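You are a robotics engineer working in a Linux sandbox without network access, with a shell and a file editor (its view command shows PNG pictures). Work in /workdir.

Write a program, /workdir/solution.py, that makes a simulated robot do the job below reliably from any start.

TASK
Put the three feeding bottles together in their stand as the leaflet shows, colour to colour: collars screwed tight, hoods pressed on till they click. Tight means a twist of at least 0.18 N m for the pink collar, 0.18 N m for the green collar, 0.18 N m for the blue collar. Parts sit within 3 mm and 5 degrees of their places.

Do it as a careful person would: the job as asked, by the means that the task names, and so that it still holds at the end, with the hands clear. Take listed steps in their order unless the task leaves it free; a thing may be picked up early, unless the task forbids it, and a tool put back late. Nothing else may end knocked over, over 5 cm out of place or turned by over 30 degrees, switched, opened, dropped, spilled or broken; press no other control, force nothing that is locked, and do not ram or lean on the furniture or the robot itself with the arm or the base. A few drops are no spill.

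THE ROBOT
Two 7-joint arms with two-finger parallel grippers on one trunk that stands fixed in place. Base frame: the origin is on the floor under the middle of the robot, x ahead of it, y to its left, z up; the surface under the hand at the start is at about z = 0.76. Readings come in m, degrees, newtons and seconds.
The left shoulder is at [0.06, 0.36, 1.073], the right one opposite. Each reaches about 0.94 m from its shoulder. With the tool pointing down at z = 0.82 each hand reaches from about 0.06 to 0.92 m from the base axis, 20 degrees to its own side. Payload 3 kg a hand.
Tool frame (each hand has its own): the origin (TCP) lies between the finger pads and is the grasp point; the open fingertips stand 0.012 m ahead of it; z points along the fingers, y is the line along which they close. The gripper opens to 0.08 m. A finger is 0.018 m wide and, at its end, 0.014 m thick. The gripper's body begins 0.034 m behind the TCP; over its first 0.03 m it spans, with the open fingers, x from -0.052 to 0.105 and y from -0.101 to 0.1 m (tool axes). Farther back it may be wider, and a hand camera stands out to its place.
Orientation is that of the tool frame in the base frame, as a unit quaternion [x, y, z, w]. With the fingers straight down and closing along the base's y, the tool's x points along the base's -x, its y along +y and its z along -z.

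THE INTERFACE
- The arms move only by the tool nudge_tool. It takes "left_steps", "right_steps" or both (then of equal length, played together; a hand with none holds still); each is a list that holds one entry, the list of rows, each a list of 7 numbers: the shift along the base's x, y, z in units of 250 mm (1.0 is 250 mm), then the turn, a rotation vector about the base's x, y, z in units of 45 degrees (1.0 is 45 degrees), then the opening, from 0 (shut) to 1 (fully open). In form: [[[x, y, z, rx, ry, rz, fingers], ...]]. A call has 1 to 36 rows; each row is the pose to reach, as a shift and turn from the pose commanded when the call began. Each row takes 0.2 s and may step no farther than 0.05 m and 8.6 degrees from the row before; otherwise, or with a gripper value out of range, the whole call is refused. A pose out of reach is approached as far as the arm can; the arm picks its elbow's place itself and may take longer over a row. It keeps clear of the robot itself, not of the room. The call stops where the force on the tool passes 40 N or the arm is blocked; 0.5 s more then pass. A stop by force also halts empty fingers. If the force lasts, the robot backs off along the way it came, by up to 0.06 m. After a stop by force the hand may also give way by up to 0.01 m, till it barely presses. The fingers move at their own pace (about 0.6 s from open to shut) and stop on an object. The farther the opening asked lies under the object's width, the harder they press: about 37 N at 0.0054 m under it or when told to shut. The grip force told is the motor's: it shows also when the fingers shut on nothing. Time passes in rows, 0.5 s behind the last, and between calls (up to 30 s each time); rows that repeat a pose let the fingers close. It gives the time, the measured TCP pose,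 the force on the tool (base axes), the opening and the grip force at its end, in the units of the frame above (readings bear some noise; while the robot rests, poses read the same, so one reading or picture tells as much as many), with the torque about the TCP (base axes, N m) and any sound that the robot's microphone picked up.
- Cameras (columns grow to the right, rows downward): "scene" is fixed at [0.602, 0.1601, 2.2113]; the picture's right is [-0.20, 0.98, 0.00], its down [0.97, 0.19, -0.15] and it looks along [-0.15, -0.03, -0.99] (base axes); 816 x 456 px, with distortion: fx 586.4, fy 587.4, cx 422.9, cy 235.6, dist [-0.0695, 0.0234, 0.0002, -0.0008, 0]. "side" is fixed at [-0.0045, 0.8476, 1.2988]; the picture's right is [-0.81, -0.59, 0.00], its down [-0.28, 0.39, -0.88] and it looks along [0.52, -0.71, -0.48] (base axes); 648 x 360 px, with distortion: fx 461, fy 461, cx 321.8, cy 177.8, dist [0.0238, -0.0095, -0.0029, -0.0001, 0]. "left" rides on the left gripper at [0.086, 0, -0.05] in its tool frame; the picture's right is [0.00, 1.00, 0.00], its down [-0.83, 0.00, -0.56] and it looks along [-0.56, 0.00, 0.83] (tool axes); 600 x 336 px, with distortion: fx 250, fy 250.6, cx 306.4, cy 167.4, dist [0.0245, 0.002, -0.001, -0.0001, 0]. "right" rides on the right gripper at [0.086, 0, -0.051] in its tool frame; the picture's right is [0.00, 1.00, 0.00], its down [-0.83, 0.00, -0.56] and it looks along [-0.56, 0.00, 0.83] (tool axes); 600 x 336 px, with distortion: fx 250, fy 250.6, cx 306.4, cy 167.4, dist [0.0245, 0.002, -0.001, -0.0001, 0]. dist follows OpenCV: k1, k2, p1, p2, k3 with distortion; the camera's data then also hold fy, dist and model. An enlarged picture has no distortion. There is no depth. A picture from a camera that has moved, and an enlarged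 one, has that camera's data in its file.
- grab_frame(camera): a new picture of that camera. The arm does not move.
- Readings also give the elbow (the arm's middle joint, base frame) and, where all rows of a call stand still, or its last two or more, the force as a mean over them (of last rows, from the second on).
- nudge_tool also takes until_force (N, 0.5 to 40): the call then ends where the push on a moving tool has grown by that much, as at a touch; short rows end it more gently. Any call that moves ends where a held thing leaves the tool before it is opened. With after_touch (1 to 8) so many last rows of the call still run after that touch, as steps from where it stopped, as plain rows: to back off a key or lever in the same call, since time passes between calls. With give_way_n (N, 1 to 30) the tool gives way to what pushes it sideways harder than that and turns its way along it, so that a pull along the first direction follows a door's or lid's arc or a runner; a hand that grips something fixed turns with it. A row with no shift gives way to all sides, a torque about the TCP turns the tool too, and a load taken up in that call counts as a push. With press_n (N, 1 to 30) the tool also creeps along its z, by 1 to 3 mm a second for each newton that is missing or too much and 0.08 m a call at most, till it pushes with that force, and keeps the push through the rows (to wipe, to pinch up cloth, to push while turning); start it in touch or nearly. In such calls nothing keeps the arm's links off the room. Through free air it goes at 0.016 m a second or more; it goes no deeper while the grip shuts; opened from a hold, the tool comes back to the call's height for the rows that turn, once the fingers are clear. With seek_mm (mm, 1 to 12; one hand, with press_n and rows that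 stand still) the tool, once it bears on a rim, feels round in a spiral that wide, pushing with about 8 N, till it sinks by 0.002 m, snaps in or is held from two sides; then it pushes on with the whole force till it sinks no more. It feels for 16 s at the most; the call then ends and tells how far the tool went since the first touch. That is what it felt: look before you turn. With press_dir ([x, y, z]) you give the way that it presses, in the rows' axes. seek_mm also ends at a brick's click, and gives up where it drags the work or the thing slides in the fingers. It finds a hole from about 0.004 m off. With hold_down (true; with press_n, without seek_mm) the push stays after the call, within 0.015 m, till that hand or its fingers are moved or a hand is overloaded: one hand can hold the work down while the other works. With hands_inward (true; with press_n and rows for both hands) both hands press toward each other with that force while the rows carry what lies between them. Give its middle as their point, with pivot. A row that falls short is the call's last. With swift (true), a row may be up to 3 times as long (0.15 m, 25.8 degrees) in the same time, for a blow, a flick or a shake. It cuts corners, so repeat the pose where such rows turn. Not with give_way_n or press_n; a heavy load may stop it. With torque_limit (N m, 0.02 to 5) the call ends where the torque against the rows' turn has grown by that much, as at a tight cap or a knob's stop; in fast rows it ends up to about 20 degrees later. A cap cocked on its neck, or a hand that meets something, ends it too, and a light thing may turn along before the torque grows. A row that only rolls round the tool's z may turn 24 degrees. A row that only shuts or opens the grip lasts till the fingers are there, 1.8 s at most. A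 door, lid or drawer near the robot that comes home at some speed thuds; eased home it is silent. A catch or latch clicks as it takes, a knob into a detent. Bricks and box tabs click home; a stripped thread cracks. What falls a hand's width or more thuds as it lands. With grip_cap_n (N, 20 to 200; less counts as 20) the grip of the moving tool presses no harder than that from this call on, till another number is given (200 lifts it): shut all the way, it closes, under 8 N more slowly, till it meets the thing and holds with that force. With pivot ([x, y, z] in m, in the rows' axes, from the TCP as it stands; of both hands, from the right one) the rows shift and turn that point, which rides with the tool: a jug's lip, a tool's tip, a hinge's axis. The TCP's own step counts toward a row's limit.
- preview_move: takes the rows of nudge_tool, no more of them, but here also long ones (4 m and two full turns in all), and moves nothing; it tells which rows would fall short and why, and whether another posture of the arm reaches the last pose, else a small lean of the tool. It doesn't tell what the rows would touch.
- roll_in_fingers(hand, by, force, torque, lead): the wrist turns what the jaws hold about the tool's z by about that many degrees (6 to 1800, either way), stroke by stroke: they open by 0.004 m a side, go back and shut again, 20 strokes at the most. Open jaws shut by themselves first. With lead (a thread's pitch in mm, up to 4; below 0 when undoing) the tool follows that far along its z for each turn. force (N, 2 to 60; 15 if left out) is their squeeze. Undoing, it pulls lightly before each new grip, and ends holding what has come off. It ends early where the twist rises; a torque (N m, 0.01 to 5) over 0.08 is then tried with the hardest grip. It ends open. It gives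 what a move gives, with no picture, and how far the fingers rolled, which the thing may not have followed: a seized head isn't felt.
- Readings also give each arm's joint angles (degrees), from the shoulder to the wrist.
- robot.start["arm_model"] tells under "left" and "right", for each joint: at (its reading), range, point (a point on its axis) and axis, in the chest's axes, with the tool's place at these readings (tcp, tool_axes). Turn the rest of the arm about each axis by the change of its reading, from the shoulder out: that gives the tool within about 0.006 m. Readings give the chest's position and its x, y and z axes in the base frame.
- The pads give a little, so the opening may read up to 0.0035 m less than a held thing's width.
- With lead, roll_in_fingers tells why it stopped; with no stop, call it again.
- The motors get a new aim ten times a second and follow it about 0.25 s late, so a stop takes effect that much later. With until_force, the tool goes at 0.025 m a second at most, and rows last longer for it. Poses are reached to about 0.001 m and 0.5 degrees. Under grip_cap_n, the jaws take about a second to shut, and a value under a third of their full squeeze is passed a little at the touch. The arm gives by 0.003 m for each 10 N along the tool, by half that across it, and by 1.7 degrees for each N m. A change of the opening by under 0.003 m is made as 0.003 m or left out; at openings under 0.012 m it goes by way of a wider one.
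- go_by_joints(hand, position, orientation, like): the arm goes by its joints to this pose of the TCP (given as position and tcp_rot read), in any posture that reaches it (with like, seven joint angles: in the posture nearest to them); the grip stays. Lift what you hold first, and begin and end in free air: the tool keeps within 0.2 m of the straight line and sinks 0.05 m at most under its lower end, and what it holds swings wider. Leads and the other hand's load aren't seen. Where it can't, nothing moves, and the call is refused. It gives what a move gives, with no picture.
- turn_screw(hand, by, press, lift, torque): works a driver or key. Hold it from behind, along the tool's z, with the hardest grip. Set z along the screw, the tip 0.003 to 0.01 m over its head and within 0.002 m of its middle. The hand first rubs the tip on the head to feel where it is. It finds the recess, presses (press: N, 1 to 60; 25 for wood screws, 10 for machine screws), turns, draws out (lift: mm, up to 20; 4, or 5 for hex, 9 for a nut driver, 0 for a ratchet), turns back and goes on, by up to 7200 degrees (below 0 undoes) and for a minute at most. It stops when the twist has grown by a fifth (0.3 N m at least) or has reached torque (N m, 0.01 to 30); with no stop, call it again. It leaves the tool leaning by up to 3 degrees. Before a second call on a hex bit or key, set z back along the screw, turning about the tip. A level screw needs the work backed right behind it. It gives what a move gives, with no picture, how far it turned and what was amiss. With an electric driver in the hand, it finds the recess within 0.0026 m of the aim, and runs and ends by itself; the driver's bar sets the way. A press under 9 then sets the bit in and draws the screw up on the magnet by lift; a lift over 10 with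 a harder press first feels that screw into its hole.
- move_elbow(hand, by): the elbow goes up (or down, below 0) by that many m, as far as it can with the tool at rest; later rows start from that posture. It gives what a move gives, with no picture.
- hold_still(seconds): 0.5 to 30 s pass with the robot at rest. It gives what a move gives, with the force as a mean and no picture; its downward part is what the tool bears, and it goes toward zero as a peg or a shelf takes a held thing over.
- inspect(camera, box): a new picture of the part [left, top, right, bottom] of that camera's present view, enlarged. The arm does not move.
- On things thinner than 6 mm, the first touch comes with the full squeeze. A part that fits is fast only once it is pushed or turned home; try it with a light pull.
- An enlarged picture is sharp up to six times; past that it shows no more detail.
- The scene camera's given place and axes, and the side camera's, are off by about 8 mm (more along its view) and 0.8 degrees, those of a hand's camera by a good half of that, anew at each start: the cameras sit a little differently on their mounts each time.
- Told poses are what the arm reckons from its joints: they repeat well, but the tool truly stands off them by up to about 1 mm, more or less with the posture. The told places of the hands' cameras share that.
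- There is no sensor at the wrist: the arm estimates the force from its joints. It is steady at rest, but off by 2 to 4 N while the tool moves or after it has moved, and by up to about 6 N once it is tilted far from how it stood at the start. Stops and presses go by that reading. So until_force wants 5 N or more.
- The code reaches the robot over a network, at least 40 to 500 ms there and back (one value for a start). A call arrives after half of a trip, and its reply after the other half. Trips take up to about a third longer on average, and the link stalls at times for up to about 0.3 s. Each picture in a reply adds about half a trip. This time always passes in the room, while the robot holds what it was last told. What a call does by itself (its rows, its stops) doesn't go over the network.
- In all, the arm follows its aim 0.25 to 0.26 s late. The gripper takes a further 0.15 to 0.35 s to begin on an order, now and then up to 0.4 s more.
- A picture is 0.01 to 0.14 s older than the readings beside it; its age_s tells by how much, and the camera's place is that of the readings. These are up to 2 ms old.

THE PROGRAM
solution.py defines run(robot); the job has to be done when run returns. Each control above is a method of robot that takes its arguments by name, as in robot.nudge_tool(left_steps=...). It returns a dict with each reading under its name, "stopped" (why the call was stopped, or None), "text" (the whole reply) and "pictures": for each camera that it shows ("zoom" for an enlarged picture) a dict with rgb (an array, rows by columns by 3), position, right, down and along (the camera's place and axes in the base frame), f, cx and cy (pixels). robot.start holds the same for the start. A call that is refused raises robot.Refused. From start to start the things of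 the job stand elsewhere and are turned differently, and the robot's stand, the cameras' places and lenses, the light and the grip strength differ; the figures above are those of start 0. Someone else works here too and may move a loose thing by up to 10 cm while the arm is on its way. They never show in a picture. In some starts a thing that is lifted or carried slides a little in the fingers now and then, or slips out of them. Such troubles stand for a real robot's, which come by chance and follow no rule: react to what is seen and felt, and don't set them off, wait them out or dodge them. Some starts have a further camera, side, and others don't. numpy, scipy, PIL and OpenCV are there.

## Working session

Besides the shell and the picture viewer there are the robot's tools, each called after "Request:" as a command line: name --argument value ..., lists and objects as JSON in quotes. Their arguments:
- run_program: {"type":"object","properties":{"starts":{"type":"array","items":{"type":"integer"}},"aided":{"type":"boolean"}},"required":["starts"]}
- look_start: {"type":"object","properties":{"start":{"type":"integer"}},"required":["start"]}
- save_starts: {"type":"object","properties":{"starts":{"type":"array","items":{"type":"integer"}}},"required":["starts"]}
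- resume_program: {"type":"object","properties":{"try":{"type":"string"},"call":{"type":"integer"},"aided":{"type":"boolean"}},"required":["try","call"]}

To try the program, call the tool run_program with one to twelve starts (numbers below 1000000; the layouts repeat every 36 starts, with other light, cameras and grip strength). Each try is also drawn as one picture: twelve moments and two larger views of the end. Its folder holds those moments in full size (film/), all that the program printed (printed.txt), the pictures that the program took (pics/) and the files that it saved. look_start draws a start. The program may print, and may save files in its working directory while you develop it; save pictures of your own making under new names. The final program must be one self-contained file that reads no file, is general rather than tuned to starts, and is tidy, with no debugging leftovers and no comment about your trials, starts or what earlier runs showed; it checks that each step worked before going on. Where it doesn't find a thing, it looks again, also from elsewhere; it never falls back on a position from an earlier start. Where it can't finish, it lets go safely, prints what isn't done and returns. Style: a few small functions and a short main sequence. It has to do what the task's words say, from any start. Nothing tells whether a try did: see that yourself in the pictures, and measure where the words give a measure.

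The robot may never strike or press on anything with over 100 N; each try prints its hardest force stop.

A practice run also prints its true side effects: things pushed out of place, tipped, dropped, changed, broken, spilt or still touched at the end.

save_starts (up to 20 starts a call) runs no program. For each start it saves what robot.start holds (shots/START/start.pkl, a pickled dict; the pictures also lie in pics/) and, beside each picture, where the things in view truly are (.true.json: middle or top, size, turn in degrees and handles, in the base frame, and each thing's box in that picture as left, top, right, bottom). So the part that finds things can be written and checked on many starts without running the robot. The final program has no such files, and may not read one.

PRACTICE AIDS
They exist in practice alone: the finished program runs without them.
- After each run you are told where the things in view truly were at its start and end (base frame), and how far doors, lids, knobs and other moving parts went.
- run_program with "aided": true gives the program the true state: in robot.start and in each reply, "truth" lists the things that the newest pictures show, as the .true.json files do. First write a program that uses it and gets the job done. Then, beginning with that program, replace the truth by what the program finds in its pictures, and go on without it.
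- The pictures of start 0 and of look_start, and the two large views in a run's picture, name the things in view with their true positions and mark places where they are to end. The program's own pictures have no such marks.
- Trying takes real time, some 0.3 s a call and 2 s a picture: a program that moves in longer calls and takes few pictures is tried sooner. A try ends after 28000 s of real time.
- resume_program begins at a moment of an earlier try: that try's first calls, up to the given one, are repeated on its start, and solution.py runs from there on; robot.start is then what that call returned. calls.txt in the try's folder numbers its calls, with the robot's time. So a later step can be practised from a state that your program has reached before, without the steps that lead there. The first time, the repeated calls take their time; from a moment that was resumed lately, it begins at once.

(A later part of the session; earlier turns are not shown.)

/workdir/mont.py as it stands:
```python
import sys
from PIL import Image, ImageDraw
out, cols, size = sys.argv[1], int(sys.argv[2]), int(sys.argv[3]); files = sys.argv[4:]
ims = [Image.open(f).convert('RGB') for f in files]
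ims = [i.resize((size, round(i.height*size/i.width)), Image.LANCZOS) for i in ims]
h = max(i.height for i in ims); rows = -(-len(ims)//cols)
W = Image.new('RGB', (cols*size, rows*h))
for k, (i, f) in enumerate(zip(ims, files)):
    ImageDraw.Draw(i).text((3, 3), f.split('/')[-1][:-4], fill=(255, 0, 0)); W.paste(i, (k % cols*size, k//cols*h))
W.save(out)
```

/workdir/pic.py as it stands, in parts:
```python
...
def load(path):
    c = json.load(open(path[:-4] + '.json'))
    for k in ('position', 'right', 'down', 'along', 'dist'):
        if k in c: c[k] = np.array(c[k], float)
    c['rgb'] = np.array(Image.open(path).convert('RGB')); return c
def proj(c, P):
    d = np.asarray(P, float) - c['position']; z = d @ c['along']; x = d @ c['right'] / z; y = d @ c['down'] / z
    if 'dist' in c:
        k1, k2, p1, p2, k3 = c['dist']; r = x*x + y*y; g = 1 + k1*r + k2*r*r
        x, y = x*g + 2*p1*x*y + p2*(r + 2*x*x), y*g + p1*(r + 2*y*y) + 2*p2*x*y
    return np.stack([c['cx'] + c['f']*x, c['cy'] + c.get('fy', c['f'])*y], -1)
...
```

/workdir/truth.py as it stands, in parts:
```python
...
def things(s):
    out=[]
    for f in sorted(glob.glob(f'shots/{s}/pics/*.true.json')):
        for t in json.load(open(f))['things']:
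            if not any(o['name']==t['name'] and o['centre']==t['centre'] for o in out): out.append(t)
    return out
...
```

Request:
run_program --starts '[0,8,12,26]' --aided true

```text
start 0: the program ran to its end; ended at 7 s after 7 calls; force stops 0; side effects: none; picture: runs/016_start0/film.png
truly, at the start (base frame, m): bottle stand middle [0.559, 0.127, 0.776], turned -82.0 degrees; pink feeding bottle middle [0.473, 0.332, 0.817], turned 20.0 degrees; vent tube middle [0.515, 0.51, 0.775], turned -39.0 degrees; teat middle [0.42, -0.057, 0.782], turned 159.0 degrees; green feeding bottle middle [0.429, 0.214, 0.817], turned -25.0 degrees; vent tube middle [0.34, 0.366, 0.768], turned -126.0 degrees; teat middle [0.386, -0.186, 0.782], turned 40.0 degrees; blue feeding bottle middle [0.418, 0.554, 0.817], turned 87.0 degrees; vent tube middle [0.581, 0.341, 0.771], turned 146.0 degrees; teat middle [0.517, -0.048, 0.782], turned 172.0 degrees; pink collar middle [0.703, -0.19, 0.769], turned 179.0 degrees; pink hood middle [0.401, -0.301, 0.785], turned 138.0 degrees; green collar middle [0.494, -0.148, 0.769], turned -9.0 degrees; green hood middle [0.656, -0.273, 0.785], turned 33.0 degrees; blue collar middle [0.407, 0.092, 0.769], turned -75.0 degrees; blue hood middle [0.578, -0.136, 0.785], turned -48.0 degrees
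truly, at the end (base frame, m): bottle stand middle [0.559, 0.127, 0.776], turned -82.0 degrees; pink feeding bottle middle [0.473, 0.332, 0.817], turned 20.0 degrees; vent tube middle [0.515, 0.51, 0.775], turned -39.0 degrees; teat middle [0.42, -0.057, 0.782], turned 159.0 degrees; green feeding bottle middle [0.429, 0.214, 0.817], turned -25.0 degrees; vent tube middle [0.34, 0.366, 0.768], turned -126.0 degrees; teat middle [0.386, -0.186, 0.782], turned 40.0 degrees; blue feeding bottle middle [0.418, 0.554, 0.817], turned 87.0 degrees; vent tube middle [0.581, 0.341, 0.771], turned 146.0 degrees; teat middle [0.517, -0.048, 0.782], turned 172.0 degrees; pink collar middle [0.703, -0.19, 0.769], turned 179.0 degrees; pink hood middle [0.401, -0.301, 0.785], turned 138.0 degrees; green collar middle [0.494, -0.148, 0.769], turned -9.0 degrees; green hood middle [0.656, -0.273, 0.785], turned 33.0 degrees; blue collar middle [0.407, 0.092, 0.769], turned -75.0 degrees; blue hood middle [0.578, -0.136, 0.785], turned -48.0 degrees

start 8: the program ran to its end; ended at 7 s after 7 calls; force stops 0; side effects: none; picture: runs/016_start8/film.png
truly, at the start (base frame, m): bottle stand middle [0.656, 0.104, 0.776], turned -94.0 degrees; pink feeding bottle middle [0.623, 0.311, 0.817], turned 178.0 degrees; vent tube middle [0.507, 0.168, 0.771], turned 108.0 degrees; teat middle [0.533, 0.059, 0.782], turned 37.0 degrees; green feeding bottle middle [0.702, 0.333, 0.817], turned -80.0 degrees; vent tube middle [0.834, 0.486, 0.771], turned -50.0 degrees; teat middle [0.499, -0.399, 0.782], turned 147.0 degrees; blue feeding bottle middle [0.494, 0.265, 0.817], turned 52.0 degrees; vent tube middle [0.587, 0.539, 0.771], turned 54.0 degrees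; teat middle [0.785, -0.118, 0.782], turned -82.0 degrees; pink collar middle [0.518, -0.043, 0.769], turned -78.0 degrees; pink hood middle [0.604, -0.12, 0.785], turned 169.0 degrees; green collar middle [0.51, -0.216, 0.769], turned 54.0 degrees; green hood middle [0.619, -0.34, 0.785], turned 12.0 degrees; blue collar middle [0.717, -0.252, 0.769], turned -149.0 degrees; blue hood middle [0.687, -0.102, 0.785], turned -11.0 degrees
truly, at the end (base frame, m): bottle stand middle [0.656, 0.104, 0.776], turned -94.0 degrees; pink feeding bottle middle [0.623, 0.311, 0.817], turned 178.0 degrees; vent tube middle [0.507, 0.168, 0.771], turned 108.0 degrees; teat middle [0.533, 0.059, 0.782], turned 37.0 degrees; green feeding bottle middle [0.702, 0.333, 0.817], turned -80.0 degrees; vent tube middle [0.834, 0.486, 0.771], turned -50.0 degrees; teat middle [0.499, -0.399, 0.782], turned 147.0 degrees; blue feeding bottle middle [0.494, 0.265, 0.817], turned 52.0 degrees; vent tube middle [0.587, 0.539, 0.771], turned 54.0 degrees; teat middle [0.785, -0.118, 0.782], turned -82.0 degrees; pink collar middle [0.518, -0.043, 0.769], turned -78.0 degrees; pink hood middle [0.604, -0.12, 0.785], turned 169.0 degrees; green collar middle [0.51, -0.216, 0.769], turned 54.0 degrees; green hood middle [0.619, -0.34, 0.785], turned 12.0 degrees; blue collar middle [0.717, -0.252, 0.769], turned -149.0 degrees; blue hood middle [0.687, -0.102, 0.785], turned -11.0 degrees

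start 12: the program ran to its end; ended at 8 s after 7 calls; force stops 0; side effects: none; picture: runs/016_start12/film.png
truly, at the start (base frame, m): bottle stand middle [0.555, 0.11, 0.776], turned -17.0 degrees; pink feeding bottle middle [0.607, 0.397, 0.817], turned -49.0 degrees; vent tube middle [0.451, 0.259, 0.771], turned -95.0 degrees; teat middle [0.646, -0.063, 0.782], turned -71.0 degrees; green feeding bottle middle [0.559, 0.3, 0.817], turned -42.0 degrees; vent tube middle [0.758, 0.415, 0.771], turned 129.0 degrees; teat middle [0.739, -0.156, 0.782], turned -109.0 degrees; blue feeding bottle middle [0.445, 0.377, 0.817], turned -66.0 degrees; vent tube middle [0.654, 0.279, 0.771], turned 63.0 degrees; teat middle [0.831, -0.223, 0.782], turned 15.0 degrees; pink collar middle [0.643, -0.156, 0.769], turned 25.0 degrees; pink hood middle [0.688, -0.298, 0.785], turned 0.0 degrees; green collar middle [0.429, -0.107, 0.769], turned -21.0 degrees; green hood middle [0.436, -0.336, 0.785], turned -16.0 degrees; blue collar middle [0.513, -0.121, 0.769], turned -1.0 degrees; blue hood middle [0.577, -0.259, 0.785], turned -56.0 degrees
truly, at the end (base frame, m): bottle stand middle [0.555, 0.11, 0.776], turned -17.0 degrees; pink feeding bottle middle [0.607, 0.397, 0.817], turned -49.0 degrees; vent tube middle [0.451, 0.259, 0.771], turned -95.0 degrees; teat middle [0.646, -0.063, 0.782], turned -71.0 degrees; green feeding bottle middle [0.559, 0.3, 0.817], turned -42.0 degrees; vent tube middle [0.758, 0.415, 0.771], turned 129.0 degrees; teat middle [0.739, -0.156, 0.782], turned -109.0 degrees; blue feeding bottle middle [0.445, 0.377, 0.817], turned -66.0 degrees; vent tube middle [0.654, 0.279, 0.771], turned 63.0 degrees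; teat middle [0.831, -0.223, 0.782], turned 15.0 degrees; pink collar middle [0.643, -0.156, 0.769], turned 25.0 degrees; pink hood middle [0.688, -0.298, 0.785], turned 0.0 degrees; green collar middle [0.429, -0.107, 0.769], turned -21.0 degrees; green hood middle [0.436, -0.336, 0.785], turned -16.0 degrees; blue collar middle [0.513, -0.121, 0.769], turned -1.0 degrees; blue hood middle [0.577, -0.259, 0.785], turned -56.0 degrees

start 26: the program ran to its end; ended at 5 s after 7 calls; force stops 0; side effects: none; picture: runs/016_start26/film.png
truly, at the start (base frame, m): bottle stand middle [0.637, 0.171, 0.776], turned -99.0 degrees; pink feeding bottle middle [0.57, 0.601, 0.817], turned 46.0 degrees; vent tube middle [0.784, 0.418, 0.771], turned -75.0 degrees; teat middle [0.483, 0.03, 0.782], turned 18.0 degrees; green feeding bottle middle [0.47, 0.593, 0.817], turned -11.0 degrees; vent tube middle [0.441, 0.253, 0.771], turned 106.0 degrees; teat middle [0.409, 0.153, 0.782], turned -179.0 degrees; blue feeding bottle middle [0.486, 0.142, 0.817], turned 92.0 degrees; vent tube middle [0.448, 0.349, 0.771], turned -156.0 degrees; teat middle [0.774, -0.146, 0.782], turned -116.0 degrees; pink collar middle [0.571, -0.032, 0.769], turned 17.0 degrees; pink hood middle [0.663, -0.057, 0.785], turned -1.0 degrees; green collar middle [0.6, -0.261, 0.769], turned -94.0 degrees; green hood middle [0.76, -0.257, 0.785], turned 160.0 degrees; blue collar middle [0.445, -0.121, 0.769], turned 60.0 degrees; blue hood middle [0.608, -0.145, 0.785], turned -113.0 degrees
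truly, at the end (base frame, m): bottle stand middle [0.637, 0.171, 0.776], turned -99.0 degrees; pink feeding bottle middle [0.57, 0.601, 0.817], turned 46.0 degrees; vent tube middle [0.784, 0.418, 0.771], turned -75.0 degrees; teat middle [0.483, 0.03, 0.782], turned 18.0 degrees; green feeding bottle middle [0.47, 0.593, 0.817], turned -11.0 degrees; vent tube middle [0.441, 0.253, 0.771], turned 106.0 degrees; teat middle [0.409, 0.153, 0.782], turned -179.0 degrees; blue feeding bottle middle [0.486, 0.142, 0.817], turned 92.0 degrees; vent tube middle [0.448, 0.349, 0.771], turned -156.0 degrees; teat middle [0.774, -0.146, 0.782], turned -116.0 degrees; pink collar middle [0.571, -0.032, 0.769], turned 17.0 degrees; pink hood middle [0.663, -0.057, 0.785], turned -1.0 degrees; green collar middle [0.6, -0.261, 0.769], turned -94.0 degrees; green hood middle [0.76, -0.257, 0.785], turned 160.0 degrees; blue collar middle [0.445, -0.121, 0.769], turned 60.0 degrees; blue hood middle [0.608, -0.145, 0.785], turned -113.0 degrees
```

```bash
cd /workdir; ls runs; ls runs/*_start8/ runs/*_start8/pics
```

```text
002_start1
004_start0
005_start0
006_start0
007_start0
008_start0
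009_start0
010_start0
011_start0
012_start0
013_start0
014_start0
015_start0
016_start0
016_start12
016_start26
016_start8
runs/016_start8/:
calls.txt
film
film.png
log.pkl
pics
printed.txt
solution.py

runs/016_start8/pics:
000_left.json
000_left.png
000_right.json
000_right.png
000_scene.json
000_scene.png
000_side.json
000_side.png
003_zoom.json
003_zoom.png
004_zoom.json
004_zoom.png
007_zoom.json
007_zoom.png
008_zoom.json
008_zoom.png
```

```bash
cd /workdir && python3 mont.py v/a.png 3 600 runs/016_start{8,12,26}/pics/003_zoom.png runs/016_start{8,12,26}/pics/004_zoom.png runs/016_start{8,12,26}/pics/007_zoom.png runs/016_start{8,12,26}/pics/008_zoom.png; cat runs/016_start8/pics/003_zoom.json
```

```text
{"position": [0.4443, 0.1608, 1.235], "right": [0.0021, 1.0, -0.0027], "down": [0.912, -0.0008, 0.4101], "along": [0.4101, -0.0033, -0.912], "f": 250.4, "cx": 303.8, "cy": 165.0, "age_s": 0.024}Traceback (most recent call last):
  File "/workdir/mont.py", line 4, in <module>
    ims = [Image.open(f).convert('RGB') for f in files]
           ~~~~~~~~~~^^^
    fp = builtins.open(filename, "rb")
FileNotFoundError: [Errno 2] No such file or directory: 'runs/016_start26/pics/008_zoom.png'
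```

View /workdir/v/a.png

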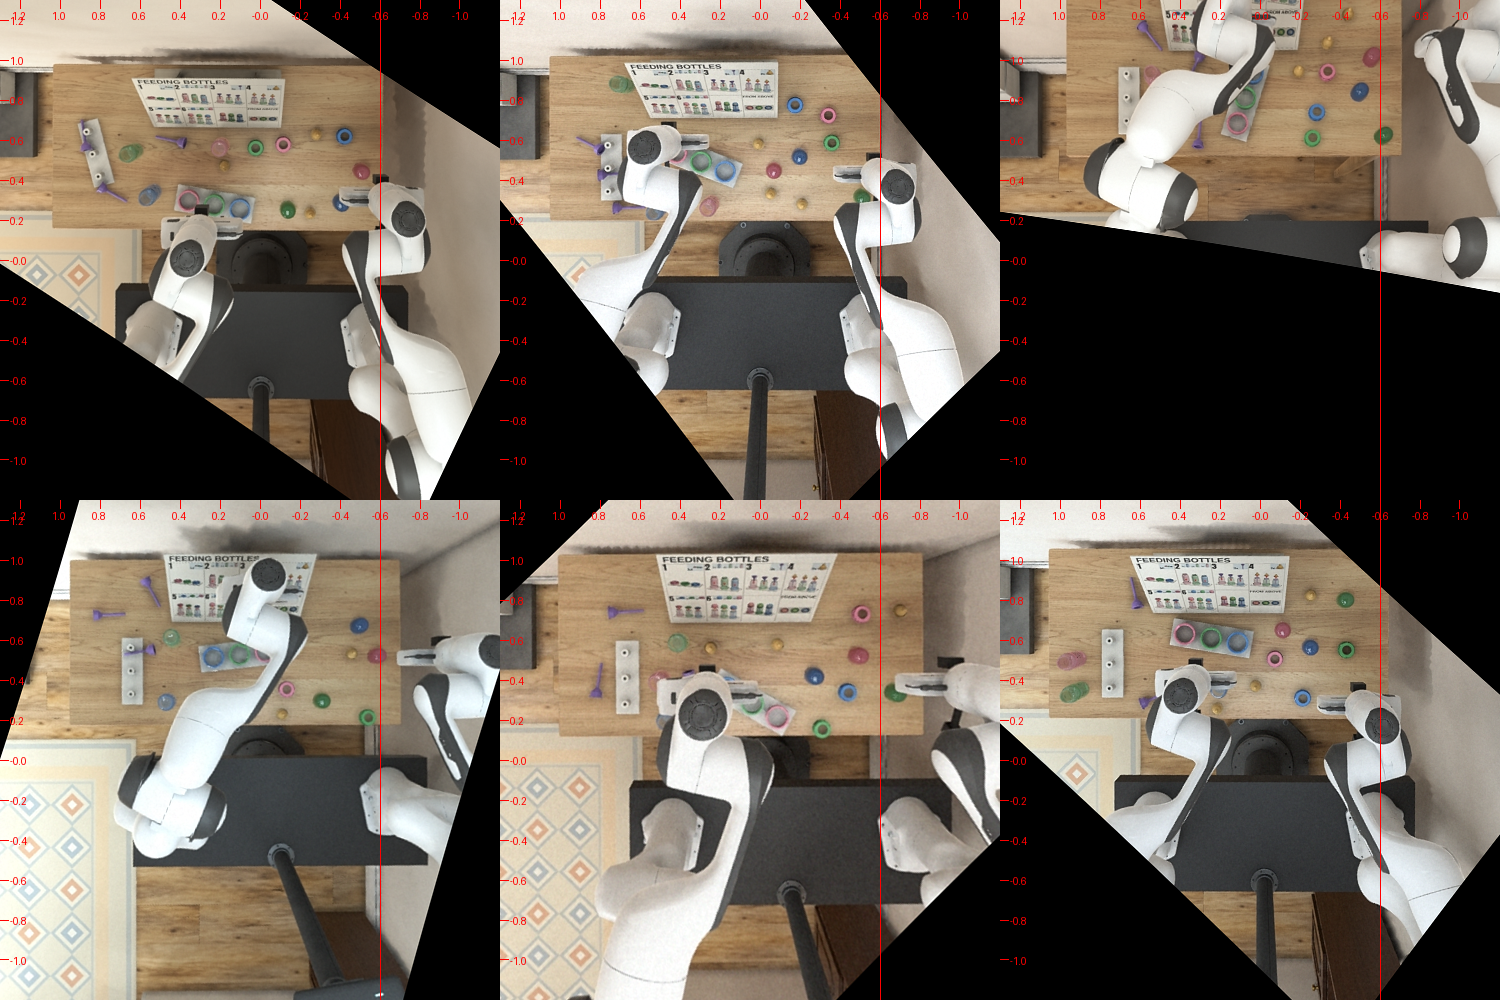

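```bash
cd /workdir && ls runs/016_start26/pics; cat runs/016_start26/calls.txt; cat runs/016_start8/calls.txt; F=""; for k in 1 2 3 4; do for s in 8 12 26; do F="$F $(ls runs/016_start$s/pics/*zoom.png | sed -n ${k}p)"; done; done; python3 mont.py v/a.png 3 600 $F
```

```text
000_left.json
000_left.png
000_right.json
000_right.png
000_scene.json
000_scene.png
000_side.json
000_side.png
003_zoom.json
003_zoom.png
004_zoom.json
004_zoom.png
006_zoom.json
006_zoom.png
007_zoom.json
007_zoom.png
1 1.4 s nudge_tool
2 2.4 s nudge_tool
3 2.4 s inspect
4 2.5 s inspect
5 4.7 s nudge_tool
6 4.8 s inspect
7 4.8 s inspect
1 1.3 s nudge_tool
2 2.8 s nudge_tool
3 3.0 s inspect
4 3.4 s inspect
5 5.9 s nudge_tool
6 6.1 s inspect
7 6.5 s inspect
```

View /workdir/v/a.png

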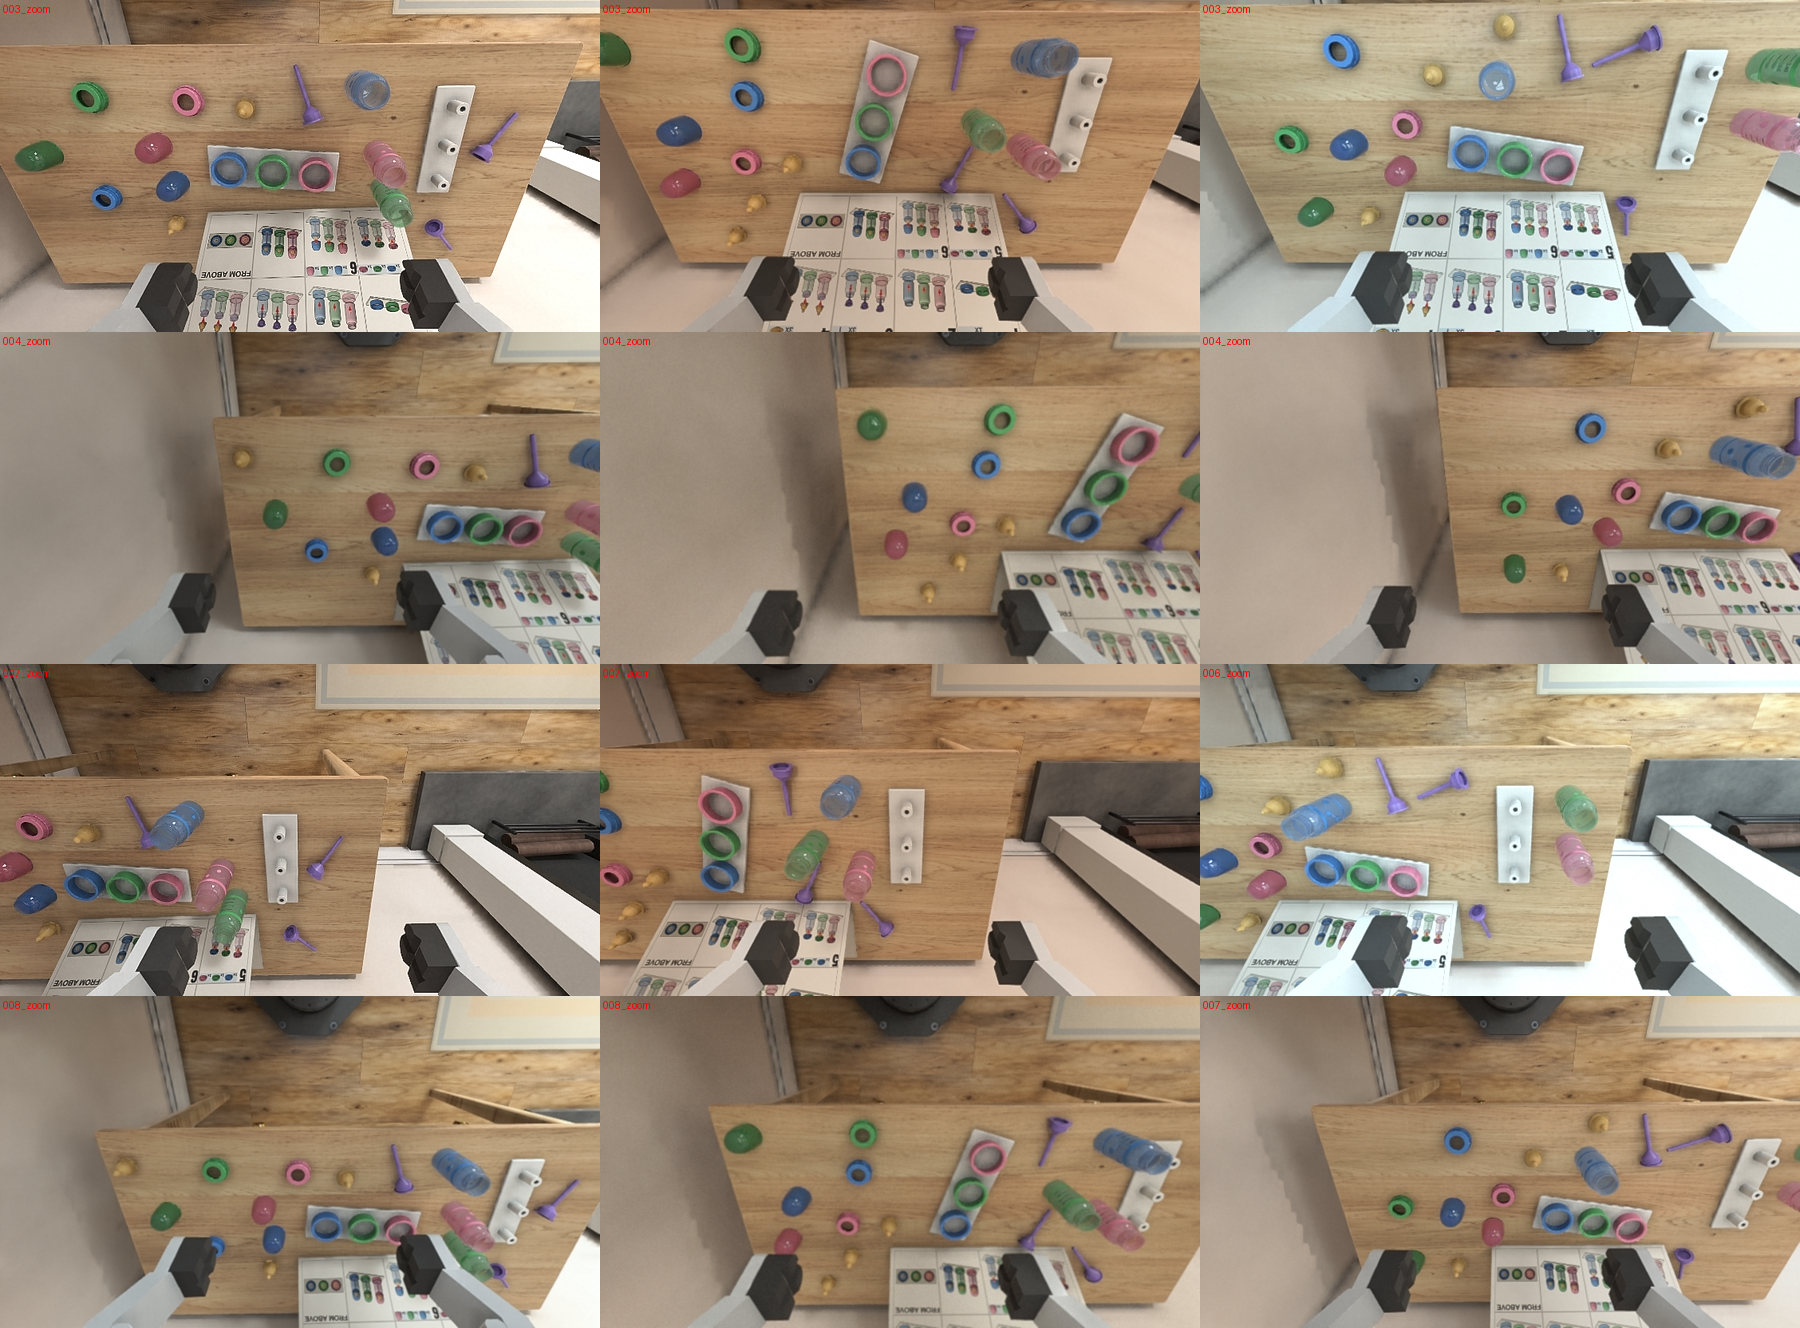

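```bash
cd /workdir
cat > stats.py <<'EOF'
import numpy as np, cv2, truth, pic, glob
from PIL import Image, ImageDraw
P = dict(bottle=[(0,27),(86,27),(96.5,20),(114,20)], collar=[(0,27),(11.3,27),(11.3,24),(19.3,24)], hood=[(0,27),(20,26.2),(32,25),(42,21),(48,16.5),(49.5,12)],
  teat=[(4.7,20),(8,20),(8,14.4),(16,14.4),(22,13),(26,10.8),(31,5.7),(38,5.8),(44,2.6)])
def mask(c, base, prof):
    m = np.zeros(c['rgb'].shape[:2], np.uint8); a = np.linspace(0, 6.283, 32)
    C = [pic.proj(c, base + np.c_[r*np.cos(a), r*np.sin(a), h+0*a]/1000) for h, r in prof]
    for u, v in zip(C, C[1:]): cv2.fillConvexPoly(m, cv2.convexHull(np.int32(np.r_[u, v])), 1)
    return m
out = {}
for s in range(36):
    T = truth.things(s)
    for h in ('left', 'right'):
        c = pic.load(f'shots/{s}/pics/000_{h}.png'); L = np.log(cv2.GaussianBlur(c['rgb'].astype('f4'), (0,0), .8)+4)
        ch = np.dstack([L[...,0]-L[...,1], L[...,2]-L[...,1], L.mean(2)])
        top = ch[:230].reshape(-1,3); sel = top[(top[:,0]>.05)&(top[:,1]<-.2)]
        wood = np.median(sel, 0)
        out.setdefault('woodabs', []).append(wood[None])
        out.setdefault('wood', []).append((sel-wood)[::200])
        for t in T:
            k = t['name'].split()[-1]
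            if k not in P: continue
            b = np.array([*t['centre'][:2], .76])
            if (b-c['position'])@c['along'] < .1: continue
            m = cv2.erode(mask(c, b, P[k]), np.ones((9,9),'u1')); m[235:] = 0
            if m.sum() > 20: out.setdefault(t['name'], []).append((ch[m>0]-wood)[::7])
im = Image.new('RGB', (1000,1000), 'white'); d = ImageDraw.Draw(im)
col = {'wood':'brown','teat':'orange'}
for k, v in out.items():
    v = np.concatenate(v); print(k, len(v), np.percentile(v,[5,50,95],axis=0).T.round(2).tolist())
    if k=='woodabs': continue
    cc = col.get(k) or {'pink':['#f0a','#f88','#a05'],'green':['#0f0','#8a8','#050'],'blue':['#00f','#8af','#005']}[k.split()[0]][['collar','bottle','hood'].index(k.split()[-1])]
    for a,b,_ in v[np.random.permutation(len(v))[:4000]]: d.point((600+a*400, 700-b*400), fill=cc)
im.save('v/a.png')
EOF
python3 stats.py
```

```text
woodabs 72 [[0.13, 0.18, 0.25], [-0.34, -0.27, -0.21], [4.78, 4.94, 5.1]]
wood 21721 [[-0.04, 0.0, 0.04], [-0.03, -0.0, 0.04], [-0.25, -0.0, 0.16]]
pink feeding bottle 6775 [[-0.0, 0.17, 0.29], [0.1, 0.3, 0.36], [-0.23, -0.09, 0.12]]
teat 4812 [[-0.01, 0.03, 0.1], [-0.28, -0.2, -0.09], [-0.47, -0.1, 0.19]]
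green feeding bottle 9534 [[-0.58, -0.37, -0.17], [-0.13, -0.01, 0.11], [-0.46, -0.25, 0.06]]
pink collar 5534 [[0.02, 0.26, 0.43], [0.04, 0.39, 0.45], [-1.1, -0.13, 0.24]]
green collar 3313 [[-0.82, -0.66, -0.07], [-0.29, -0.16, 0.01], [-1.23, -0.36, -0.04]]
green hood 5636 [[-0.65, -0.55, -0.16], [-0.23, -0.13, -0.0], [-0.72, -0.52, -0.11]]
blue collar 4145 [[-0.71, -0.55, -0.04], [0.09, 0.59, 0.69], [-1.08, -0.24, 0.05]]
blue hood 7120 [[-0.53, -0.42, -0.24], [0.44, 0.58, 0.67], [-0.63, -0.43, -0.15]]
pink hood 5995 [[0.17, 0.37, 0.45], [0.17, 0.35, 0.41], [-0.44, -0.24, -0.01]]
blue feeding bottle 5159 [[-0.5, -0.3, -0.13], [0.22, 0.43, 0.57], [-0.43, -0.23, 0.05]]
```

View /workdir/v/a.png

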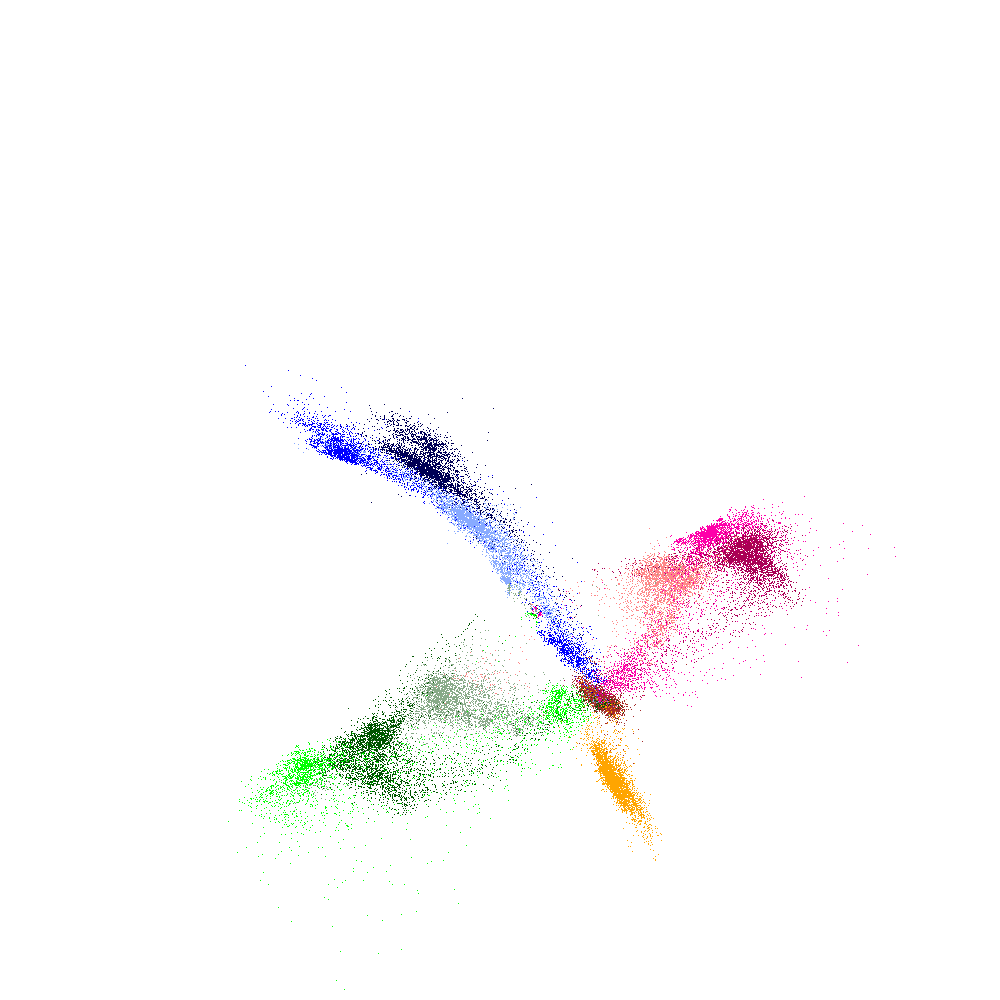

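```bash
cd /workdir && python3 - <<'EOF'
import glob,json,numpy as np
fs=[]
for r in ('007','008','009','015'):
    for f in sorted(glob.glob(f'runs/{r}_start0/pics/*.json')):
        if 'true' in f or '000_' in f: continue
        c=json.load(open(f))
        if 0.3<c['position'][0] and c['position'][2]<1.2: fs.append(f[:-5]+'.png'); print(f,c['position'],round(c['f']))
open('v/list','w').write(' '.join(fs[:20]))
EOF
python3 mont.py v/a.png 4 450 $(cat v/list)
```

```text
runs/007_start0/pics/008_zoom.json [0.462, 0.2129, 0.9604] 333
runs/007_start0/pics/017_zoom.json [0.6057, 0.3776, 0.9366] 414
runs/007_start0/pics/026_left.json [0.4533, 0.2002, 0.9635] 250
runs/007_start0/pics/031_zoom.json [0.4521, 0.1982, 0.8824] 531
runs/007_start0/pics/033_zoom.json [0.4522, 0.1992, 0.8824] 531
runs/007_start0/pics/039_zoom.json [0.4454, 0.4935, 0.9293] 1436
runs/007_start0/pics/040_zoom.json [0.4454, 0.4934, 0.9292] 686
runs/007_start0/pics/050_zoom.json [0.4624, 0.1976, 0.9752] 474
runs/007_start0/pics/051_zoom.json [0.4452, 0.4935, 0.9293] 1242
runs/007_start0/pics/056_zoom.json [0.4453, 0.4935, 0.9293] 1410
runs/007_start0/pics/064_zoom.json [0.4629, 0.1961, 1.0201] 456
runs/007_start0/pics/065_zoom.json [0.4452, 0.4932, 0.9294] 1243
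runs/007_start0/pics/068_zoom.json [0.4449, 0.4932, 0.9295] 1243
runs/008_start0/pics/057_zoom.json [0.4454, 0.4933, 0.9294] 1410
runs/008_start0/pics/066_zoom.json [0.6216, 0.1698, 1.0202] 454
runs/008_start0/pics/067_zoom.json [0.4452, 0.4932, 0.9295] 1225
runs/008_start0/pics/070_zoom.json [0.4451, 0.4933, 0.9295] 1243
runs/008_start0/pics/075_zoom.json [0.4449, 0.4932, 0.9297] 843
runs/008_start0/pics/080_zoom.json [0.445, 0.4932, 0.9296] 843
runs/008_start0/pics/085_zoom.json [0.4452, 0.493, 0.9297] 843
runs/009_start0/pics/087_zoom.json [0.4452, 0.4931, 0.9296] 843
runs/009_start0/pics/122_zoom.json [0.4449, 0.4933, 0.9296] 1261
runs/015_start0/pics/124_zoom.json [0.4449, 0.4933, 0.9296] 1261
runs/015_start0/pics/128_zoom.json [0.4451, 0.4933, 0.9294] 1242
runs/015_start0/pics/138_zoom.json [0.4452, 0.4934, 0.9294] 1225
runs/015_start0/pics/139_zoom.json [0.4807, 0.1571, 1.0093] 428
runs/015_start0/pics/142_zoom.json [0.4451, 0.4934, 0.9294] 1242
runs/015_start0/pics/150_zoom.json [0.4446, 0.4931, 0.9298] 1242
runs/015_start0/pics/153_zoom.json [0.4451, 0.4934, 0.9295] 1242
```

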